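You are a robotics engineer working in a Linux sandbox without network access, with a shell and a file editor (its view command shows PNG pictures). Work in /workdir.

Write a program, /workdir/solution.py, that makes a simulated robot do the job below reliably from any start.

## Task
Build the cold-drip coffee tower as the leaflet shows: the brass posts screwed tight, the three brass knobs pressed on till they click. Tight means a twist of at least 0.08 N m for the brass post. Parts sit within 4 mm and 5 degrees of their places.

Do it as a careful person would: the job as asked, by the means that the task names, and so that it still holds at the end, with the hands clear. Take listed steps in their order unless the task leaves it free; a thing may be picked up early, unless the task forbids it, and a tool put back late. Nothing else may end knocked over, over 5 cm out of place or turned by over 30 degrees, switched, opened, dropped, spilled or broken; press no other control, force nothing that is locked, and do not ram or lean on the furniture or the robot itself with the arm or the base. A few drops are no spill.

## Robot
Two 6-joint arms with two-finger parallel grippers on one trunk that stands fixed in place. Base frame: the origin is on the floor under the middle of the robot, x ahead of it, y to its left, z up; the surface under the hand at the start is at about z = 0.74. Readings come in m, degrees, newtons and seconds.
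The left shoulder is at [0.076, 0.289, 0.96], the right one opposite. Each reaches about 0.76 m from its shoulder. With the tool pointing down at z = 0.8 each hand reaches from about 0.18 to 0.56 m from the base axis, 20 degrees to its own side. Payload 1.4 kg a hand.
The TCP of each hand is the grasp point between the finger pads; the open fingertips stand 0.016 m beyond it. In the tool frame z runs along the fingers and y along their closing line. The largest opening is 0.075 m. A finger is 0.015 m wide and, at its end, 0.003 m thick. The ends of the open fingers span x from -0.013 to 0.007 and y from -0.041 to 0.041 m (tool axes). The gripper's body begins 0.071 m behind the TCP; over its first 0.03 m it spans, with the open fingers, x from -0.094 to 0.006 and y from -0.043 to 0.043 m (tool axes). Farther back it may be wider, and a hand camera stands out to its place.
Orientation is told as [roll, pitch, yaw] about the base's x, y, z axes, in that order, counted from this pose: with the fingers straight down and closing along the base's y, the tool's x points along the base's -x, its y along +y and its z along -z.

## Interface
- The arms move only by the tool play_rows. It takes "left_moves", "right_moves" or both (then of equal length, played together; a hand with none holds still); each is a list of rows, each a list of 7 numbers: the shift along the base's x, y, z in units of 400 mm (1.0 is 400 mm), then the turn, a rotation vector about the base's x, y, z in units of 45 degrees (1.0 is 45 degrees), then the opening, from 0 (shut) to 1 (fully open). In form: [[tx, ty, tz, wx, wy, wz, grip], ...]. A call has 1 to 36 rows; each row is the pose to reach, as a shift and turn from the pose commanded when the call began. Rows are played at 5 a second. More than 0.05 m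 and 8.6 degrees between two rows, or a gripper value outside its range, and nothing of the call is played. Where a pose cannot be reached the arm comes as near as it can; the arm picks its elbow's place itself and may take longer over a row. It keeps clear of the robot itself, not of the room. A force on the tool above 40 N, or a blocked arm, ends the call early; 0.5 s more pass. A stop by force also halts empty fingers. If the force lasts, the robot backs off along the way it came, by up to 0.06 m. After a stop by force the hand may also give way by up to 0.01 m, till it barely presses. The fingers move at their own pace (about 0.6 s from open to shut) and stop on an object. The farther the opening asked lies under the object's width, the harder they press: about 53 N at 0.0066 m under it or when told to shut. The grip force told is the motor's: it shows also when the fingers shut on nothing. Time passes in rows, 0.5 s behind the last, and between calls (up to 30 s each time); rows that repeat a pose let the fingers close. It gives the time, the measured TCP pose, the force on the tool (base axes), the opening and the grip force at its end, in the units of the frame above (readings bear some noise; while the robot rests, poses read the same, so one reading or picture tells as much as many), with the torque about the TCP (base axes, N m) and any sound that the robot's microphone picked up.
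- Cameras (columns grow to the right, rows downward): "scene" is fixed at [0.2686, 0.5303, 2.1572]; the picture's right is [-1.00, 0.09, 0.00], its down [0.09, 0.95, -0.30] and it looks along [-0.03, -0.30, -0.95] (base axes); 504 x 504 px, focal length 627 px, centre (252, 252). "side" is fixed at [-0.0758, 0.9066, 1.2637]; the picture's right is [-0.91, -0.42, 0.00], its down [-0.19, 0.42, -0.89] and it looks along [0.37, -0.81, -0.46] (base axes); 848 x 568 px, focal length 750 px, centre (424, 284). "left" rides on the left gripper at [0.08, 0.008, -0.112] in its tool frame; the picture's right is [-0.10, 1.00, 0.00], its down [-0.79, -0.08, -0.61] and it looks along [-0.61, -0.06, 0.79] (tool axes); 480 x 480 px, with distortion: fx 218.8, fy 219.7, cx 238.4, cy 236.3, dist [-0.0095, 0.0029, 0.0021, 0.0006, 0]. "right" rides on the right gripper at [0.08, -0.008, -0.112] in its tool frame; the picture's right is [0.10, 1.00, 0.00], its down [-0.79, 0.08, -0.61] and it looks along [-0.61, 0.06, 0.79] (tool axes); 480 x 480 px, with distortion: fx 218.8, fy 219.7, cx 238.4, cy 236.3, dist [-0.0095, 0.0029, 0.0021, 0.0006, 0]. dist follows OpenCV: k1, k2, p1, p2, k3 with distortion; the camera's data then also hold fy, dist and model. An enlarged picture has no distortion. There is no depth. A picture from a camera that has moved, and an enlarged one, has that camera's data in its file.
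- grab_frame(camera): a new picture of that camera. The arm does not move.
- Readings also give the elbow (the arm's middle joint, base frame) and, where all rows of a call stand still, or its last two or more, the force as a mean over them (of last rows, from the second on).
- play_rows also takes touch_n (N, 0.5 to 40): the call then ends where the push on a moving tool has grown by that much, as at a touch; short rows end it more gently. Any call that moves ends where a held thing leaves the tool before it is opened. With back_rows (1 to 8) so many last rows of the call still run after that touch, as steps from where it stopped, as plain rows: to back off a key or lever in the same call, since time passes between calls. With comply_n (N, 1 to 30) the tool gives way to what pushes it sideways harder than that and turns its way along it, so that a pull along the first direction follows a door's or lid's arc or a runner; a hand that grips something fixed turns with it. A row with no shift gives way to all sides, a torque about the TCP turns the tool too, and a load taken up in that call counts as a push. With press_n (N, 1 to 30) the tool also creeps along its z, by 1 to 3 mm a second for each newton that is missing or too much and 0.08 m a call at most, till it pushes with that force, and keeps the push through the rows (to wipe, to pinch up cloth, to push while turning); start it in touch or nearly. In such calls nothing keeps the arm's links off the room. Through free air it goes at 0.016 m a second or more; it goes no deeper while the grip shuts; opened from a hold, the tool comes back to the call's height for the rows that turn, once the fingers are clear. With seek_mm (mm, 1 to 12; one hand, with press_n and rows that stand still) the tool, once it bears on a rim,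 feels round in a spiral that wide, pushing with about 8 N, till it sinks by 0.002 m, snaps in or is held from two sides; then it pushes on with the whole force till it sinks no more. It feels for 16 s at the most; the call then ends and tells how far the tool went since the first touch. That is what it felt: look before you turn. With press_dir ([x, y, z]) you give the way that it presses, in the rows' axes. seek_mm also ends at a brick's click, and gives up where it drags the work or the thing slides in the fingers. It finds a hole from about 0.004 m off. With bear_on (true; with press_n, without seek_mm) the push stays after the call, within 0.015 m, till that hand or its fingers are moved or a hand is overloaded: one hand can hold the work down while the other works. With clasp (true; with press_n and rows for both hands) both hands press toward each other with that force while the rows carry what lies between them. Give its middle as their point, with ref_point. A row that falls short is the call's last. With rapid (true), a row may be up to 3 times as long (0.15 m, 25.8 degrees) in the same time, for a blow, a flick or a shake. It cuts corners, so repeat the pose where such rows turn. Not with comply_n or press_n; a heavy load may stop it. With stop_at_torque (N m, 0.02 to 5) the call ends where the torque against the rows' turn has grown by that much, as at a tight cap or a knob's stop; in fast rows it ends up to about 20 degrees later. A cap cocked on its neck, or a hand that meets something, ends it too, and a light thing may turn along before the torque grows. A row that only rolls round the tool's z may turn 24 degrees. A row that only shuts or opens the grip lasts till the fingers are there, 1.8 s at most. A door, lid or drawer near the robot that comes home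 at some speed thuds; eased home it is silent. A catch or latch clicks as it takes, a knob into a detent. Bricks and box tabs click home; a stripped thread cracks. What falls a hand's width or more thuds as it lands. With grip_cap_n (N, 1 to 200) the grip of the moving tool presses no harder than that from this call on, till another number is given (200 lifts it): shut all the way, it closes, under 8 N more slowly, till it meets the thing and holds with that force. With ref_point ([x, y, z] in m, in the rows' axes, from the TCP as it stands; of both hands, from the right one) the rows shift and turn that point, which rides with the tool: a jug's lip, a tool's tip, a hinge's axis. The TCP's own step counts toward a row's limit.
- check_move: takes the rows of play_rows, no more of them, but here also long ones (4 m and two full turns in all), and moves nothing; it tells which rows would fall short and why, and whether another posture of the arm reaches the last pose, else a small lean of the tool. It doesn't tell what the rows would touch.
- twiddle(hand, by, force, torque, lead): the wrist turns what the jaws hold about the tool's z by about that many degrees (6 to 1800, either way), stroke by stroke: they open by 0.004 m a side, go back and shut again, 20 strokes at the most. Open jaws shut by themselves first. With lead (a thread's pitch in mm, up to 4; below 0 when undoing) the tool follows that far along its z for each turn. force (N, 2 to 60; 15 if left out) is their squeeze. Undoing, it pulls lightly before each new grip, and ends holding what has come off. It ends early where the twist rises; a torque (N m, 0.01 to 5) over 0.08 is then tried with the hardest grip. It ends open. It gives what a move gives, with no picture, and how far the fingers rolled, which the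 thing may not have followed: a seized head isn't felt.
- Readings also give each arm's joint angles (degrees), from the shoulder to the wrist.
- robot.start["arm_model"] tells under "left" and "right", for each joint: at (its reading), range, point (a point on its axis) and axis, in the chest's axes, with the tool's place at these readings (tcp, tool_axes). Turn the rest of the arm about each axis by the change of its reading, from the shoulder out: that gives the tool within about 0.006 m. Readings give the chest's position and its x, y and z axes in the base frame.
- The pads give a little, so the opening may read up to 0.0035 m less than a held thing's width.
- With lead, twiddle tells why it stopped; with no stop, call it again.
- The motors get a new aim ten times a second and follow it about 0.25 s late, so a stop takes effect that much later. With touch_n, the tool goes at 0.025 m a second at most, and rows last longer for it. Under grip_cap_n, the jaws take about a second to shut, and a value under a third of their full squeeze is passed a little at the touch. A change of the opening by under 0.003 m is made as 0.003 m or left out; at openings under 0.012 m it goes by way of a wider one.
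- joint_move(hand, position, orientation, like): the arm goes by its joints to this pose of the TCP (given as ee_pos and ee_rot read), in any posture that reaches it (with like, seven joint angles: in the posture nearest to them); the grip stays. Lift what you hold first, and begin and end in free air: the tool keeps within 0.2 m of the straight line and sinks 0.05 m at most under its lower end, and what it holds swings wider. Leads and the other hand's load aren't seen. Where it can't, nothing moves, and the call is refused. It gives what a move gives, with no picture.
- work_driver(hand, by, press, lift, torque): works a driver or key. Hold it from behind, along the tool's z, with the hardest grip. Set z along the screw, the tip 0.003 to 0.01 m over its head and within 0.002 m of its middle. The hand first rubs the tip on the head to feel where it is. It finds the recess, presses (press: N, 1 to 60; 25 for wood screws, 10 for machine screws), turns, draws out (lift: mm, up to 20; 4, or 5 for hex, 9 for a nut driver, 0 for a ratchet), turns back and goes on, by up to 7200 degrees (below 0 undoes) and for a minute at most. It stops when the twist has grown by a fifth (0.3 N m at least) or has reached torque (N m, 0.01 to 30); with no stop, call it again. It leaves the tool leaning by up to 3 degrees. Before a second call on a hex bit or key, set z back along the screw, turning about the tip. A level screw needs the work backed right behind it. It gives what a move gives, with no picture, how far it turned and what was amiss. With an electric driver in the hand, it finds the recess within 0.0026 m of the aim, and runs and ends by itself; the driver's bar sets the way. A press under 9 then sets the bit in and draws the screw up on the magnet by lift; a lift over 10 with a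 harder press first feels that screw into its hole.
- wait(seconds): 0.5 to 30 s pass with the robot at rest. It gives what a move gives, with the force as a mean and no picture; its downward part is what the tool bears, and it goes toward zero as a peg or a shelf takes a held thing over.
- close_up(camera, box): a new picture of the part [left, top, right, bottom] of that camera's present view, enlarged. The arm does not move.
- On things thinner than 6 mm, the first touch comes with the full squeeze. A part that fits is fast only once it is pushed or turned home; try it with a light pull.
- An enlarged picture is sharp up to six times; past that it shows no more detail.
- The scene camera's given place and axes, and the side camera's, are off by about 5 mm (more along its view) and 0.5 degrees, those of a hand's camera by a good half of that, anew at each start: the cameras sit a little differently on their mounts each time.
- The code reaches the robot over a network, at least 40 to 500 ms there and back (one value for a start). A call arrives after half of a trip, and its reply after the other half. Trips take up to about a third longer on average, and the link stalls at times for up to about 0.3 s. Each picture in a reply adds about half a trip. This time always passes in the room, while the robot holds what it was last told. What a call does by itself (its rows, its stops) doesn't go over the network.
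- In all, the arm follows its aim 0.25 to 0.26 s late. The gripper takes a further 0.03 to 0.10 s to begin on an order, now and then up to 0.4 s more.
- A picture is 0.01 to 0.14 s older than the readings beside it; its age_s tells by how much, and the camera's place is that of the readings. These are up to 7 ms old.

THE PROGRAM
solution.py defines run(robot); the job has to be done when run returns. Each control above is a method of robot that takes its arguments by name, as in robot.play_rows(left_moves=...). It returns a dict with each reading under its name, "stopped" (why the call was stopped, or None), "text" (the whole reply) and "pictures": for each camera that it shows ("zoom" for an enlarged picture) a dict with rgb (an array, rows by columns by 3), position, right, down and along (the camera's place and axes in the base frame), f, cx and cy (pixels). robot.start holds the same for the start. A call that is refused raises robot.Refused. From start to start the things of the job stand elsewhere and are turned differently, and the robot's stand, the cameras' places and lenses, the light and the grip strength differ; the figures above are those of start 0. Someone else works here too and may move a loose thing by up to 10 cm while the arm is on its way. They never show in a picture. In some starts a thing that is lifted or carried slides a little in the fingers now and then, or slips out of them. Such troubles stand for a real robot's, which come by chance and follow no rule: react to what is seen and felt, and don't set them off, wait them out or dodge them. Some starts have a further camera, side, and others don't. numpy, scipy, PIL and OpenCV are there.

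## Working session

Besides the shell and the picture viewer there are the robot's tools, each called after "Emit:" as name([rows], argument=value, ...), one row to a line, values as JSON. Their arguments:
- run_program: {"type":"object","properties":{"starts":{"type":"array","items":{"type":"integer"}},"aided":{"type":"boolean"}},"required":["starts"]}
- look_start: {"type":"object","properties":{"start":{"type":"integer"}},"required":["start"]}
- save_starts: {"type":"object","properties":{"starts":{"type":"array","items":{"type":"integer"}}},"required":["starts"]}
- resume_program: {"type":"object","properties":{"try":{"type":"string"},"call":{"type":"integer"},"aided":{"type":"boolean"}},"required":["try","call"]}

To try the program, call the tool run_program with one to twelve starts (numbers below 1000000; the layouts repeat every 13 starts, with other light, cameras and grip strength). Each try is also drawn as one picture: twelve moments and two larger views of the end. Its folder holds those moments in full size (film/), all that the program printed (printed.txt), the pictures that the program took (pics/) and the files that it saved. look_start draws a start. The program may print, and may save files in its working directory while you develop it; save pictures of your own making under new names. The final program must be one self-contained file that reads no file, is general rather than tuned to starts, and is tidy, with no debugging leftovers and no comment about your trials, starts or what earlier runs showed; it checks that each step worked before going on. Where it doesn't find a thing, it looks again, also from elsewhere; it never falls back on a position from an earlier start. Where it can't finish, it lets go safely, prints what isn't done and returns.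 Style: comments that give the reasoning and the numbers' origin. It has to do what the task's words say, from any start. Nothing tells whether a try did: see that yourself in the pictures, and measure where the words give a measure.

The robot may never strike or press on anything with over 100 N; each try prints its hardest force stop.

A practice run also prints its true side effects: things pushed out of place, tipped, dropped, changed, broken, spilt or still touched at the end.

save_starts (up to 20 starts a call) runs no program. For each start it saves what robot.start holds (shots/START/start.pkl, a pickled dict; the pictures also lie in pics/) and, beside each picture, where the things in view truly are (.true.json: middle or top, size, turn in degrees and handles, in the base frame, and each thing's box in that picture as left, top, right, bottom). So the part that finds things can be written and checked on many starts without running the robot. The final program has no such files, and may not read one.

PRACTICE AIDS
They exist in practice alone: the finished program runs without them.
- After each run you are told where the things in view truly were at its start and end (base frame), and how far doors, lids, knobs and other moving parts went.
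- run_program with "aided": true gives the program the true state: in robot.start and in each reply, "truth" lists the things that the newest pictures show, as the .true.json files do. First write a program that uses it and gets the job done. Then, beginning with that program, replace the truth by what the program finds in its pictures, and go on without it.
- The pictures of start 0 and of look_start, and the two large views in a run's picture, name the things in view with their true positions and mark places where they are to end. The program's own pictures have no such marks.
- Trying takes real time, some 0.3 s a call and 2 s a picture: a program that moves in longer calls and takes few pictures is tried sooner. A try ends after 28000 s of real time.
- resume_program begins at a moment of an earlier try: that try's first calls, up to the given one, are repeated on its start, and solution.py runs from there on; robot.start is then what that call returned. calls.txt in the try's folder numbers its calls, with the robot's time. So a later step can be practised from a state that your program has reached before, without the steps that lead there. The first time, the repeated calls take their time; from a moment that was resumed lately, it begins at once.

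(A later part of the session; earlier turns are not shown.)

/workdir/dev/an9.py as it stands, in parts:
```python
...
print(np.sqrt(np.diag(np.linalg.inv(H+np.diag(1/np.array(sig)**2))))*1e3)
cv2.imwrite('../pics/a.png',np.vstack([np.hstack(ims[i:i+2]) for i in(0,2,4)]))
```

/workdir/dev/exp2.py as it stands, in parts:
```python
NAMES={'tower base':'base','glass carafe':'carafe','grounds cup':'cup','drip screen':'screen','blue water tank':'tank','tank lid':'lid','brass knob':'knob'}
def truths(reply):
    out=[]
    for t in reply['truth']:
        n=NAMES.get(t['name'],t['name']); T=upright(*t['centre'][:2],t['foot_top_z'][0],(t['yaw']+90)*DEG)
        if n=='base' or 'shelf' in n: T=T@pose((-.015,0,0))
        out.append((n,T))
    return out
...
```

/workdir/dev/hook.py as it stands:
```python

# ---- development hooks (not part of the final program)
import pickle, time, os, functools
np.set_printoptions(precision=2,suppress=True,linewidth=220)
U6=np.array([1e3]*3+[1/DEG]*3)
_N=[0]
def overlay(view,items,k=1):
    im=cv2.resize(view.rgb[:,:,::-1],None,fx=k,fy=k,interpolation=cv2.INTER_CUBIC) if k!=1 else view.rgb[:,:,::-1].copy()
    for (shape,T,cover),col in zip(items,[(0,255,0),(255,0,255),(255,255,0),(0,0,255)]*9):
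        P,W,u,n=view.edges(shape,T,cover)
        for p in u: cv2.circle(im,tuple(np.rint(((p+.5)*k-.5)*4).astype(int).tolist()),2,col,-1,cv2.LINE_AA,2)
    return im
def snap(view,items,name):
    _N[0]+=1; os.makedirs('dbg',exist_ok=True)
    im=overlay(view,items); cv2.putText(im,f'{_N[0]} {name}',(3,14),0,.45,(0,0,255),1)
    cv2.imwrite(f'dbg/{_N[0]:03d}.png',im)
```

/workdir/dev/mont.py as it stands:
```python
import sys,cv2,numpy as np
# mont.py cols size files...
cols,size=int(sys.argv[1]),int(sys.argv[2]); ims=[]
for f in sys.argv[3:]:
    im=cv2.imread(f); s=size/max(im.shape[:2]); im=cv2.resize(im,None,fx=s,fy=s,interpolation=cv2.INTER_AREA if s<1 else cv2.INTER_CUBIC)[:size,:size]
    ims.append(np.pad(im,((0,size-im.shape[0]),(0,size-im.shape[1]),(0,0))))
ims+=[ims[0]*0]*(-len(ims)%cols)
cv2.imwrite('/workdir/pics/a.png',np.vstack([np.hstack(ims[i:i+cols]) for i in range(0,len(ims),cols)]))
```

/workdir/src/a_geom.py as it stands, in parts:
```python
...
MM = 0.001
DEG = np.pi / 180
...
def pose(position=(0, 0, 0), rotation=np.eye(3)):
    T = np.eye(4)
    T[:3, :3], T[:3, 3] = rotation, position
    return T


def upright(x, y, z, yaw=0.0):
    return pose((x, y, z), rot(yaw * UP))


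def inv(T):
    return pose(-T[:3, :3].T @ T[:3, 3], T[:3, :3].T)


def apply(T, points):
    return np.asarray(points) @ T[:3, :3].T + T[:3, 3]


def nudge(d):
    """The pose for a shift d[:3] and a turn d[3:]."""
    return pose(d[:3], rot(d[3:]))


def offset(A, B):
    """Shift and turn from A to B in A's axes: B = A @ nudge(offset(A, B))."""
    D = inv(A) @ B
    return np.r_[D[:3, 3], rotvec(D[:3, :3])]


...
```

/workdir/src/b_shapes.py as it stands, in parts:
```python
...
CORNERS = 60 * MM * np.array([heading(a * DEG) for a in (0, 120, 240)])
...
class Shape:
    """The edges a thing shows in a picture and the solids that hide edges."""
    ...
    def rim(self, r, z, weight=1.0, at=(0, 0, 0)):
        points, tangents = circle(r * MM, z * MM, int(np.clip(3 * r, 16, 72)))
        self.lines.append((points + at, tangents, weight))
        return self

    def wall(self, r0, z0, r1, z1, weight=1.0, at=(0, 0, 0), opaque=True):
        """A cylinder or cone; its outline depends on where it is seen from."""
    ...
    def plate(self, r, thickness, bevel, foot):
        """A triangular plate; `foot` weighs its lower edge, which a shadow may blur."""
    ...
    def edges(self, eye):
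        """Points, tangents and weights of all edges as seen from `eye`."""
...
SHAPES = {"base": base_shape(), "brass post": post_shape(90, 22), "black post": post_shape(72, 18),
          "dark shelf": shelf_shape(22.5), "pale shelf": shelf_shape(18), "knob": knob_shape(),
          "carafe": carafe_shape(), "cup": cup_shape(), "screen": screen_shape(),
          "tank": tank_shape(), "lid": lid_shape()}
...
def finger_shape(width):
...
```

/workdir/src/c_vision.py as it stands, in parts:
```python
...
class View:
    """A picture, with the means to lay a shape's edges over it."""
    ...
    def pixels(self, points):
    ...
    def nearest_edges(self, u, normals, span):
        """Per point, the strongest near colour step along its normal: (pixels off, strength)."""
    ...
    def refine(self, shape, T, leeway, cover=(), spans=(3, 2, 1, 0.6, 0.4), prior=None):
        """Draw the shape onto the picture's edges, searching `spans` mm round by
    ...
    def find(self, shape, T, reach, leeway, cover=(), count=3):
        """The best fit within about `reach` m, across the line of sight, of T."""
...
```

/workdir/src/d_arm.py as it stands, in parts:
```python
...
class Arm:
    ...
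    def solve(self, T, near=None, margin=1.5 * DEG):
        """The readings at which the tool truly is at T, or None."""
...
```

```bash
cd /workdir; ls runs/007_start15/pics; python3 dev/mont.py 5 330 runs/007_start15/pics/00[5-9]_zoom.png $(ls runs/007_start6/dbg/*.png | sed -n '2,9p;11,21p' ); head -22 runs/007_start6/printed.txt
```

```text
000_left.json
000_left.png
000_right.json
000_right.png
000_scene.json
000_scene.png
000_side.json
000_side.png
005_zoom.json
005_zoom.png
006_zoom.json
006_zoom.png
fingers 0.7458746811260066 [-0.96 -2.59  0.32  0.01  0.03 -0.02]
left cal 0.76 [  1.3  -10.77  -8.81  -2.52  -1.03   2.03] [0.09]
left cal 0.77 [ 1.85  0.83 -1.08  0.34 -0.05 -0.15] [1.63 1.4 ]
left cal 0.79 [ 2.44 -0.2  -0.24  0.01 -0.37 -0.15] [2.69 1.01 1.14]
left cal 0.79 [ 0.64  0.59  2.14  0.09 -0.18 -0.03] [2.82 1.18 0.93 0.81]
left cal 0.78 [ 0.44 -0.45 -1.47 -0.21  0.13  0.13] [2.85 1.46 1.12 1.76 1.3 ]
left cal 0.77 [ 0.27  0.13 -0.26  0.05 -0.12  0.09] [2.88 1.38 1.21 1.76 1.31 0.83]
left cal 0.78 [ 0.4   0.56 -0.29  0.3  -0.08 -0.04] [2.95 0.95 1.06 2.05 1.52 0.85 1.29]
left cal 0.77 [ 0.21  0.11  0.39  0.04 -0.21 -0.11] [2.97 1.02 1.06 1.99 1.52 0.89 1.32 1.12]
[-3.64 -0.81 -1.48] [ 0.13 -0.97  0.19 -1.17  0.5  -1.89] [ 2.44 -1.22 -1.12 -0.19 -0.07  0.02] [-0.21 -0.1 ]
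settle [ 0.31 -1.57  0.79 -0.08  0.06  0.39] -> [ 0.15 -0.15  1.92  0.14  0.19 -0.14] 5.3
settle [0.43 1.42 0.39 0.02 0.14 0.09] -> [ 2.23  0.59  0.84 -0.06  0.25  0.16] 5.4
settle [ 2.1  -1.74  1.52  0.05  0.07  0.38] -> [ 0.54 -0.34  0.37 -0.01  0.26  0.07] 4.5
settle [ 1.26 -1.01  0.14  0.07  0.16  0.21] -> [ 0.15 -0.09  0.05 -0.2  -0.09  0.19] 0.9
settle [ 2.06  2.02  0.62 -0.17  0.25 -0.19] -> [ 0.44  0.13  1.09 -0.02  0.18 -0.1 ] 3.7
locate black post 0.74 [ 0.27  1.57 -2.07  0.1  -0.03 -0.  ]
locate black post 0.72 [-0.34  2.17 -2.36  0.19  0.01 -0.  ]
locate dark shelf 0.57 [-0.35  1.49 -2.52  0.09 -0.   -0.54]
locate dark shelf 0.6 [-0.81  2.14 -2.01  0.05  0.08 -0.39]
locate pale shelf 0.74 [ 1.77  1.02 -2.75  0.21 -0.17 -0.32]
locate pale shelf 0.76 [ 2.07  1.58 -2.82  0.14 -0.25 -0.16]
locate brass post 0.68 [ 0.7   1.72 -1.81  0.15 -0.09 -0.  ]
```

View /workdir/pics/a.png

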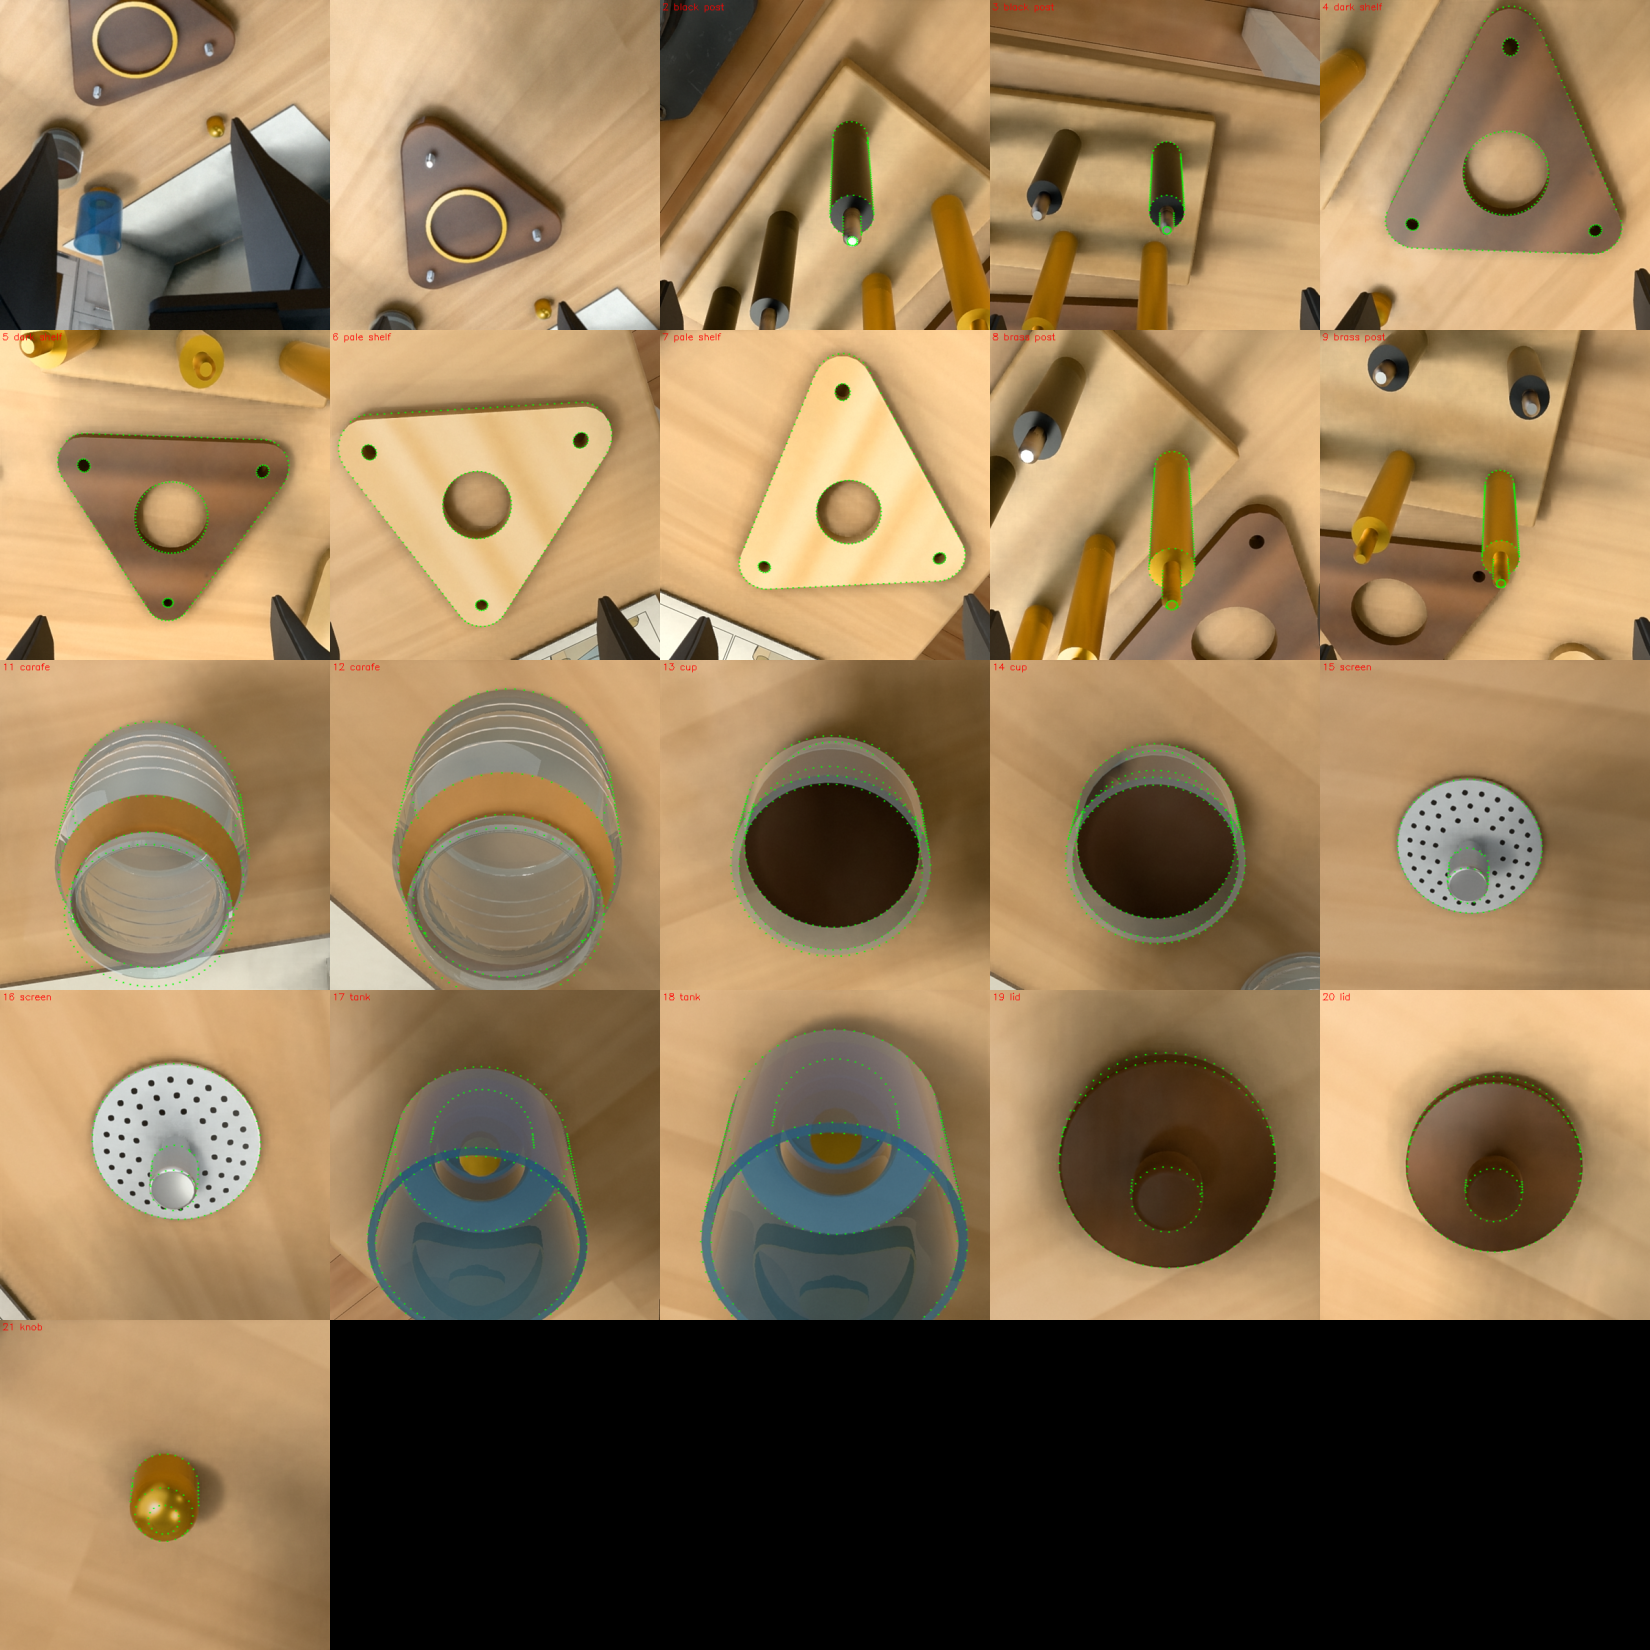

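```bash
cd /workdir/dev; cat > lib.py <<'EOF'
import glob as _g
for _f in sorted(_g.glob('/workdir/src/[a-d]_*.py'))+['/workdir/dev/hook.py']: exec(compile(open(_f).read(),_f,'exec'))
NAMES={'tower base':'base','glass carafe':'carafe','grounds cup':'cup','drip screen':'screen','blue water tank':'tank','tank lid':'lid','brass knob':'knob'}
def tpose(t):
    n=NAMES.get(t['name'],t['name']); T=upright(*t['centre'][:2],t['foot_top_z'][0],(t['yaw']+90)*DEG)
    if n=='base' or 'shelf' in n: T=T@pose((-.015,0,0))
    return n,T
def mkview(rgb,focal,centre):
    return View(dict(rgb=rgb,f=focal[0],fy=focal[1],cx=centre[0]+.5,cy=centre[1]+.5,right=[1,0,0],down=[0,1,0],along=[0,0,1],position=[0,0,0]))
def fit_dims(make,par,items,rounds=4,spans=(1.2,.8,.5),free=None):
    """items: [view,T,leeway,prior]; par in mm"""
    names=free or list(par)
    for rd in range(rounds):
        A=np.eye(len(names))/2.**2; g=np.zeros(len(names)); S=make(**par); qs=[]
        for it in items:
            v,T,lee,prior=it[:4]
            f=v.refine(S,T,lee,spans=spans,prior=prior); it[1]=T=f.T; qs.append(f.score)
            P,W,u,n=v.edges(S,T); eye=inv(T)[:3,3]; P0=S.edges(eye)[0]
            idx=np.linalg.norm(P[:,None]-P0[None],axis=2).argmin(1)
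            sc=v.focal[0]*MM/apply(T,P)[:,2]; sp=np.maximum(spans[0]*sc,1.5); r,st=v.nearest_edges(u,n,sp)
            w=W*st**2/(4*((.15*sc)**2+.16))/(1+(2*r/sp)**2)**2
            Jp=np.stack([((v.pixels(apply(T@nudge(e*1e-5),P))-u)*n).sum(1)/1e-5 for e in np.eye(6)],1); cols=[]
            for k in names:
                P1=make(**dict(par,**{k:par[k]+1e-4})).edges(eye)[0]
                cols.append(((v.pixels(apply(T,P1[idx]))-u)*n).sum(1)/1e-4 if len(P1)==len(P0) else 0*r)
            Js=np.stack(cols,1); Pi=np.diag(1/np.array(lee)**2)
            Hi=np.linalg.inv(Jp.T@(Jp*w[:,None])+Pi); C=Js.T@(Jp*w[:,None])
            A+=Js.T@(Js*w[:,None])-C@Hi@C.T; g+=Js.T@(w*r)-C@Hi@(Jp.T@(w*r)-Pi@offset(prior,T))
        for k,x in zip(names,np.linalg.solve(A,g)): par[k]+=float(x)
    print({k:round(par[k],2) for k in names},'q',round(np.mean(qs),3),'sd',np.sqrt(np.diag(np.linalg.inv(A))))
    return par
EOF
cat > an11.py <<'EOF'
from lib import *
items={}
for st in (4,8,3):
    for (n,i),(t,p) in pickle.load(open(f'../runs/004_start{st}/side.pkl','rb')).items():
        n,T=tpose(t); v=View(p); T0=inv(v.told)@T
        lee=np.array([.01]*3+[.4*DEG]*2+[1*DEG if n=='base' or 'shelf' in n else 1e-4])
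        f=v.find(SHAPES[n],T0,.025,lee); items.setdefault(n,[]).append([v,f.T,lee,T0,f.score])
print({n:[round(i[4],2) for i in L] for n,L in items.items()})
pickle.dump(items,open('sideitems.pkl','wb'))
ims=[overlay(i[0],[(SHAPES['base'],i[1],())],1.5)[150:620,:756] for i in items['base'][1:]]
cv2.imwrite('../pics/a.png',np.hstack(ims))
EOF
python3 an11.py
```

```text
{'base': [np.float64(0.58), np.float64(0.69), np.float64(0.63)], 'black post': [np.float64(0.83), np.float64(0.79), np.float64(0.79)], 'dark shelf': [np.float64(0.74), np.float64(0.66), np.float64(0.63)], 'pale shelf': [np.float64(0.67), np.float64(0.74), np.float64(0.66)], 'carafe': [np.float64(0.36), np.float64(0.38), np.float64(0.33)], 'cup': [np.float64(0.4), np.float64(0.25), np.float64(0.33)], 'screen': [np.float64(0.55), np.float64(0.63), np.float64(0.65)], 'tank': [np.float64(0.49), np.float64(0.62), np.float64(0.49)], 'lid': [np.float64(0.61), np.float64(0.64), np.float64(0.62)], 'brass post': [np.float64(0.78), np.float64(0.74), np.float64(0.7)], 'knob': [np.float64(0.64), np.float64(0.66), np.float64(0.63), np.float64(0.62), np.float64(0.63), np.float64(0.61)]}
```

View /workdir/pics/a.png

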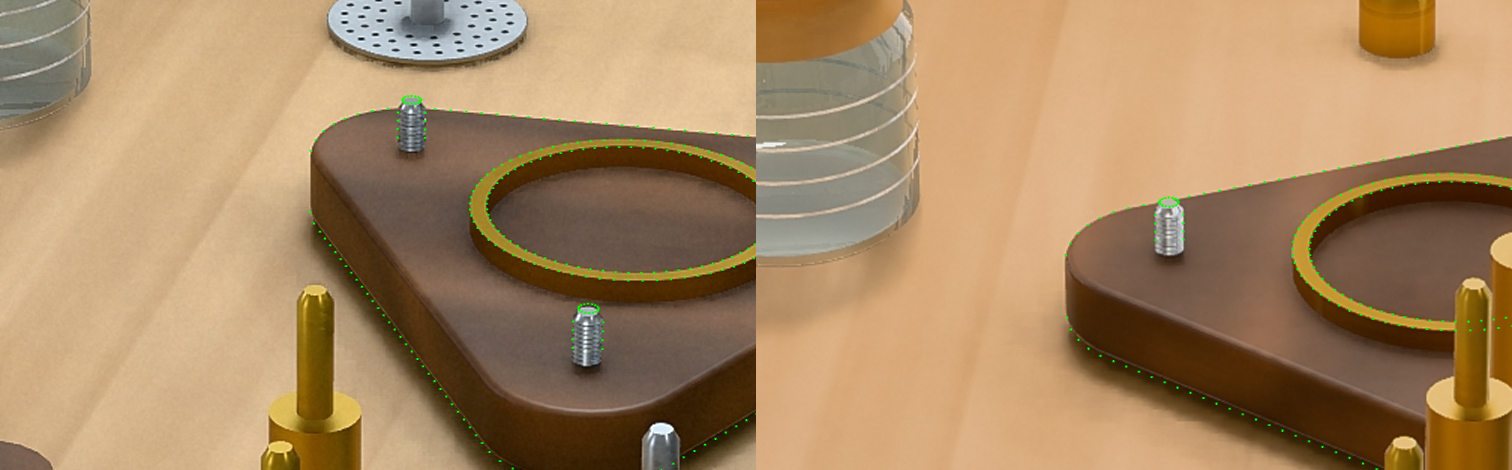

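```bash
cd /workdir/dev; cat > an12.py <<'EOF'
from lib import *
side=pickle.load(open('sideitems.pkl','rb')); items={n:[i[:4] for i in L] for n,L in side.items()}
for n,T,rgb,focal,centre,C,Tf,w,M in pickle.load(open('../runs/007_start6/parts.pkl','rb')):
    v=mkview(rgb,focal,centre); v.cover=[(finger_shape(w),inv(M))]
    items[n].append([v,Tf,np.array([.01,.01,.004,.25*DEG,.25*DEG,.05 if 'shelf' in n else 1e-4]),inv(C)@T])
for o,l in zip(range(999),pickle.load(open('../runs/005_start6/exp1.pkl','rb'))['log'][::4]):
    v=View(l['pic']); T0=inv(v.told)@tpose(dict(name='tower base',centre=[.375,-.078],foot_top_z=[.74],yaw=131))[1]; lee=np.array([.02]*3+[.1]*3)
    f=v.find(SHAPES['base'],T0,.04,lee)
    if f.score>.7: items['base'].append([v,f.T,lee,T0])
def base(t,b,ro,ri,rz,st):
    s=Shape().plate(22,t,b,foot=0.05).rim(ro,rz).rim(ri,rz)
    for c in CORNERS: s.wall(2.95,19,2.95,27,2,at=c).rim(st,29,1,at=c)
    return s
fit_dims(base,dict(t=17,b=1.6,ro=33.5,ri=30,rz=22,st=1.8),items['base'],rounds=6)
def shelf(h,p,b,t):
    s=Shape().plate(15,t,b,foot=0.3).rim(h,t)
    for c in CORNERS: s.rim(p,t,at=c)
    return s
fit_dims(shelf,dict(h=22.5,p=3.6,b=.3,t=10),items['dark shelf']); fit_dims(shelf,dict(h=18,p=3.6,b=.3,t=10),items['pale shelf'])
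def post(total): return lambda body,r,pr,tz,tr: Shape().wall(r,0,r,body).rim(r,0).rim(r,body).wall(pr,body,pr,tz).wall(pr,tz,tr,total).rim(tr,total)
fit_dims(post(112),dict(body=90,r=7.5,pr=3,tz=109,tr=1.6),items['brass post']); fit_dims(post(90),dict(body=72,r=7.5,pr=3,tz=87,tr=1.6),items['black post'])
fit_dims(lambda z1,r2,z2,r3,z3:Shape().rim(9,0).wall(9,0,9,z1).wall(9,z1,r2,z2).wall(r2,z2,r3,z3).rim(r2,z2).rim(r3,z3),dict(z1=13,r2=7.5,z2=17,r3=4,z3=19.5),items['knob'])
fit_dims(lambda ri,zg,zs,rl,rg:Shape().wall(28,zs,28,48,opaque=False).rim(28,48).rim(ri,48).wall(rg,19,rg,zg,.5).rim(rg,zg).rim(28,zs,.5).wall(rl,2,rl,zs,.5),dict(ri=25.7,zg=35,zs=16,rl=22,rg=25.7),[items['cup'][k] for k in (0,3,4)],spans=(2,1,.6))
fit_dims(lambda t,rk,zk,rs:Shape().wall(24,0,24,t,0).rim(24,t).wall(rs,t,rs,zk,.5).wall(rk,zk,rk,20.5).rim(rk-.2,20.8,.5).rim(rk,zk,.5),dict(t=1.5,rk=6.5,zk=10,rs=4),items['screen'])
fit_dims(lambda ri,zs,rf:Shape().wall(29,zs,29,78,opaque=False).rim(29,78).rim(ri,78).rim(29,zs,.5).wall(rf,3,rf,zs-1),dict(ri=26.8,zs=16,rf=17.5),items['tank'],spans=(2,1,.6))
fit_dims(lambda z0,z1,rk,zk,rs,rb:Shape().wall(29,z0,29,z1).rim(29,z0,.5).rim(28.8,z1).wall(rb,0,rs,z0,.3).rim(rb,0,.2).wall(rk,zk,rk,29).rim(rk-.3,29.5,.5).rim(rk,zk,.3),dict(z0=6,z1=11.8,rk=9,zk=19,rs=25.8,rb=24),items['lid'])
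def carafe(r0,z0,r1,z1,rt,a,d):
    s=Shape().wall(29,2,29,46,0.7,opaque=False).wall(r0,z0,r1,z1,1.5).rim(r0,z0).rim(r1,z1).rim(rt,68.7,.5)
    return s
p=fit_dims(carafe,dict(r0=26.7,z0=50,r1=22,z1=61,rt=22.8,a=0,d=0),items['carafe'][1:],spans=(2.5,1.5,1,.6),rounds=6,free=['r0','z0','r1','z1','rt'])
ims=[overlay(i[0],[(carafe(**p),i[1],())]) for i in items['carafe'][1:]]
for k,im in enumerate(ims): cv2.imwrite(f'/tmp/c{k}.png',im)
EOF
python3 an12.py; python3 mont.py 4 420 /tmp/c[0-3].png
```

```text
{'t': 17.88, 'b': 2.33, 'ro': 33.58, 'ri': 30.01, 'rz': 22.9, 'st': 1.94} q 0.753 sd [0.16 0.26 0.02 0.02 0.05 0.03]
{'h': 23.04, 'p': 3.56, 'b': 0.17, 't': 10.07} q 0.771 sd [0.04 0.04 0.15 0.12]
{'h': 18.03, 'p': 3.56, 'b': 0.07, 't': 10.06} q 0.722 sd [0.04 0.03 0.15 0.16]
{'body': 90.0, 'r': 7.44, 'pr': 2.94, 'tz': 109.96, 'tr': 1.78} q 0.724 sd [0.11 0.03 0.05 0.43 0.07]
{'body': 71.98, 'r': 7.42, 'pr': 3.03, 'tz': 87.77, 'tr': 1.79} q 0.795 sd [0.1  0.03 0.05 0.42 0.06]
{'z1': 13.63, 'r2': 7.58, 'z2': 17.22, 'r3': 4.02, 'z3': 19.57} q 0.553 sd [0.37 0.06 0.12 0.09 0.12]
{'ri': 25.93, 'zg': 35.83, 'zs': 17.81, 'rl': 22.03, 'rg': 25.58} q 0.612 sd [0.05 0.09 0.17 0.25 0.05]
{'t': 1.9, 'rk': 6.52, 'zk': 10.81, 'rs': 4.01} q 0.676 sd [0.13 0.06 0.2  0.2 ]
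{'ri': 27.08, 'zs': 17.44, 'rf': 17.16} q 0.58 sd [0.05 0.12 0.12]
{'z0': 6.89, 'z1': 11.71, 'rk': 8.88, 'zk': 19.85, 'rs': 25.95, 'rb': 24.04} q 0.654 sd [0.14 0.11 0.06 0.2  1.11 0.26]
{'r0': 26.79, 'z0': 50.3, 'r1': 22.51, 'z1': 63.32, 'rt': 22.92} q 0.598 sd [0.07 0.13 0.06 0.1  0.08]
```

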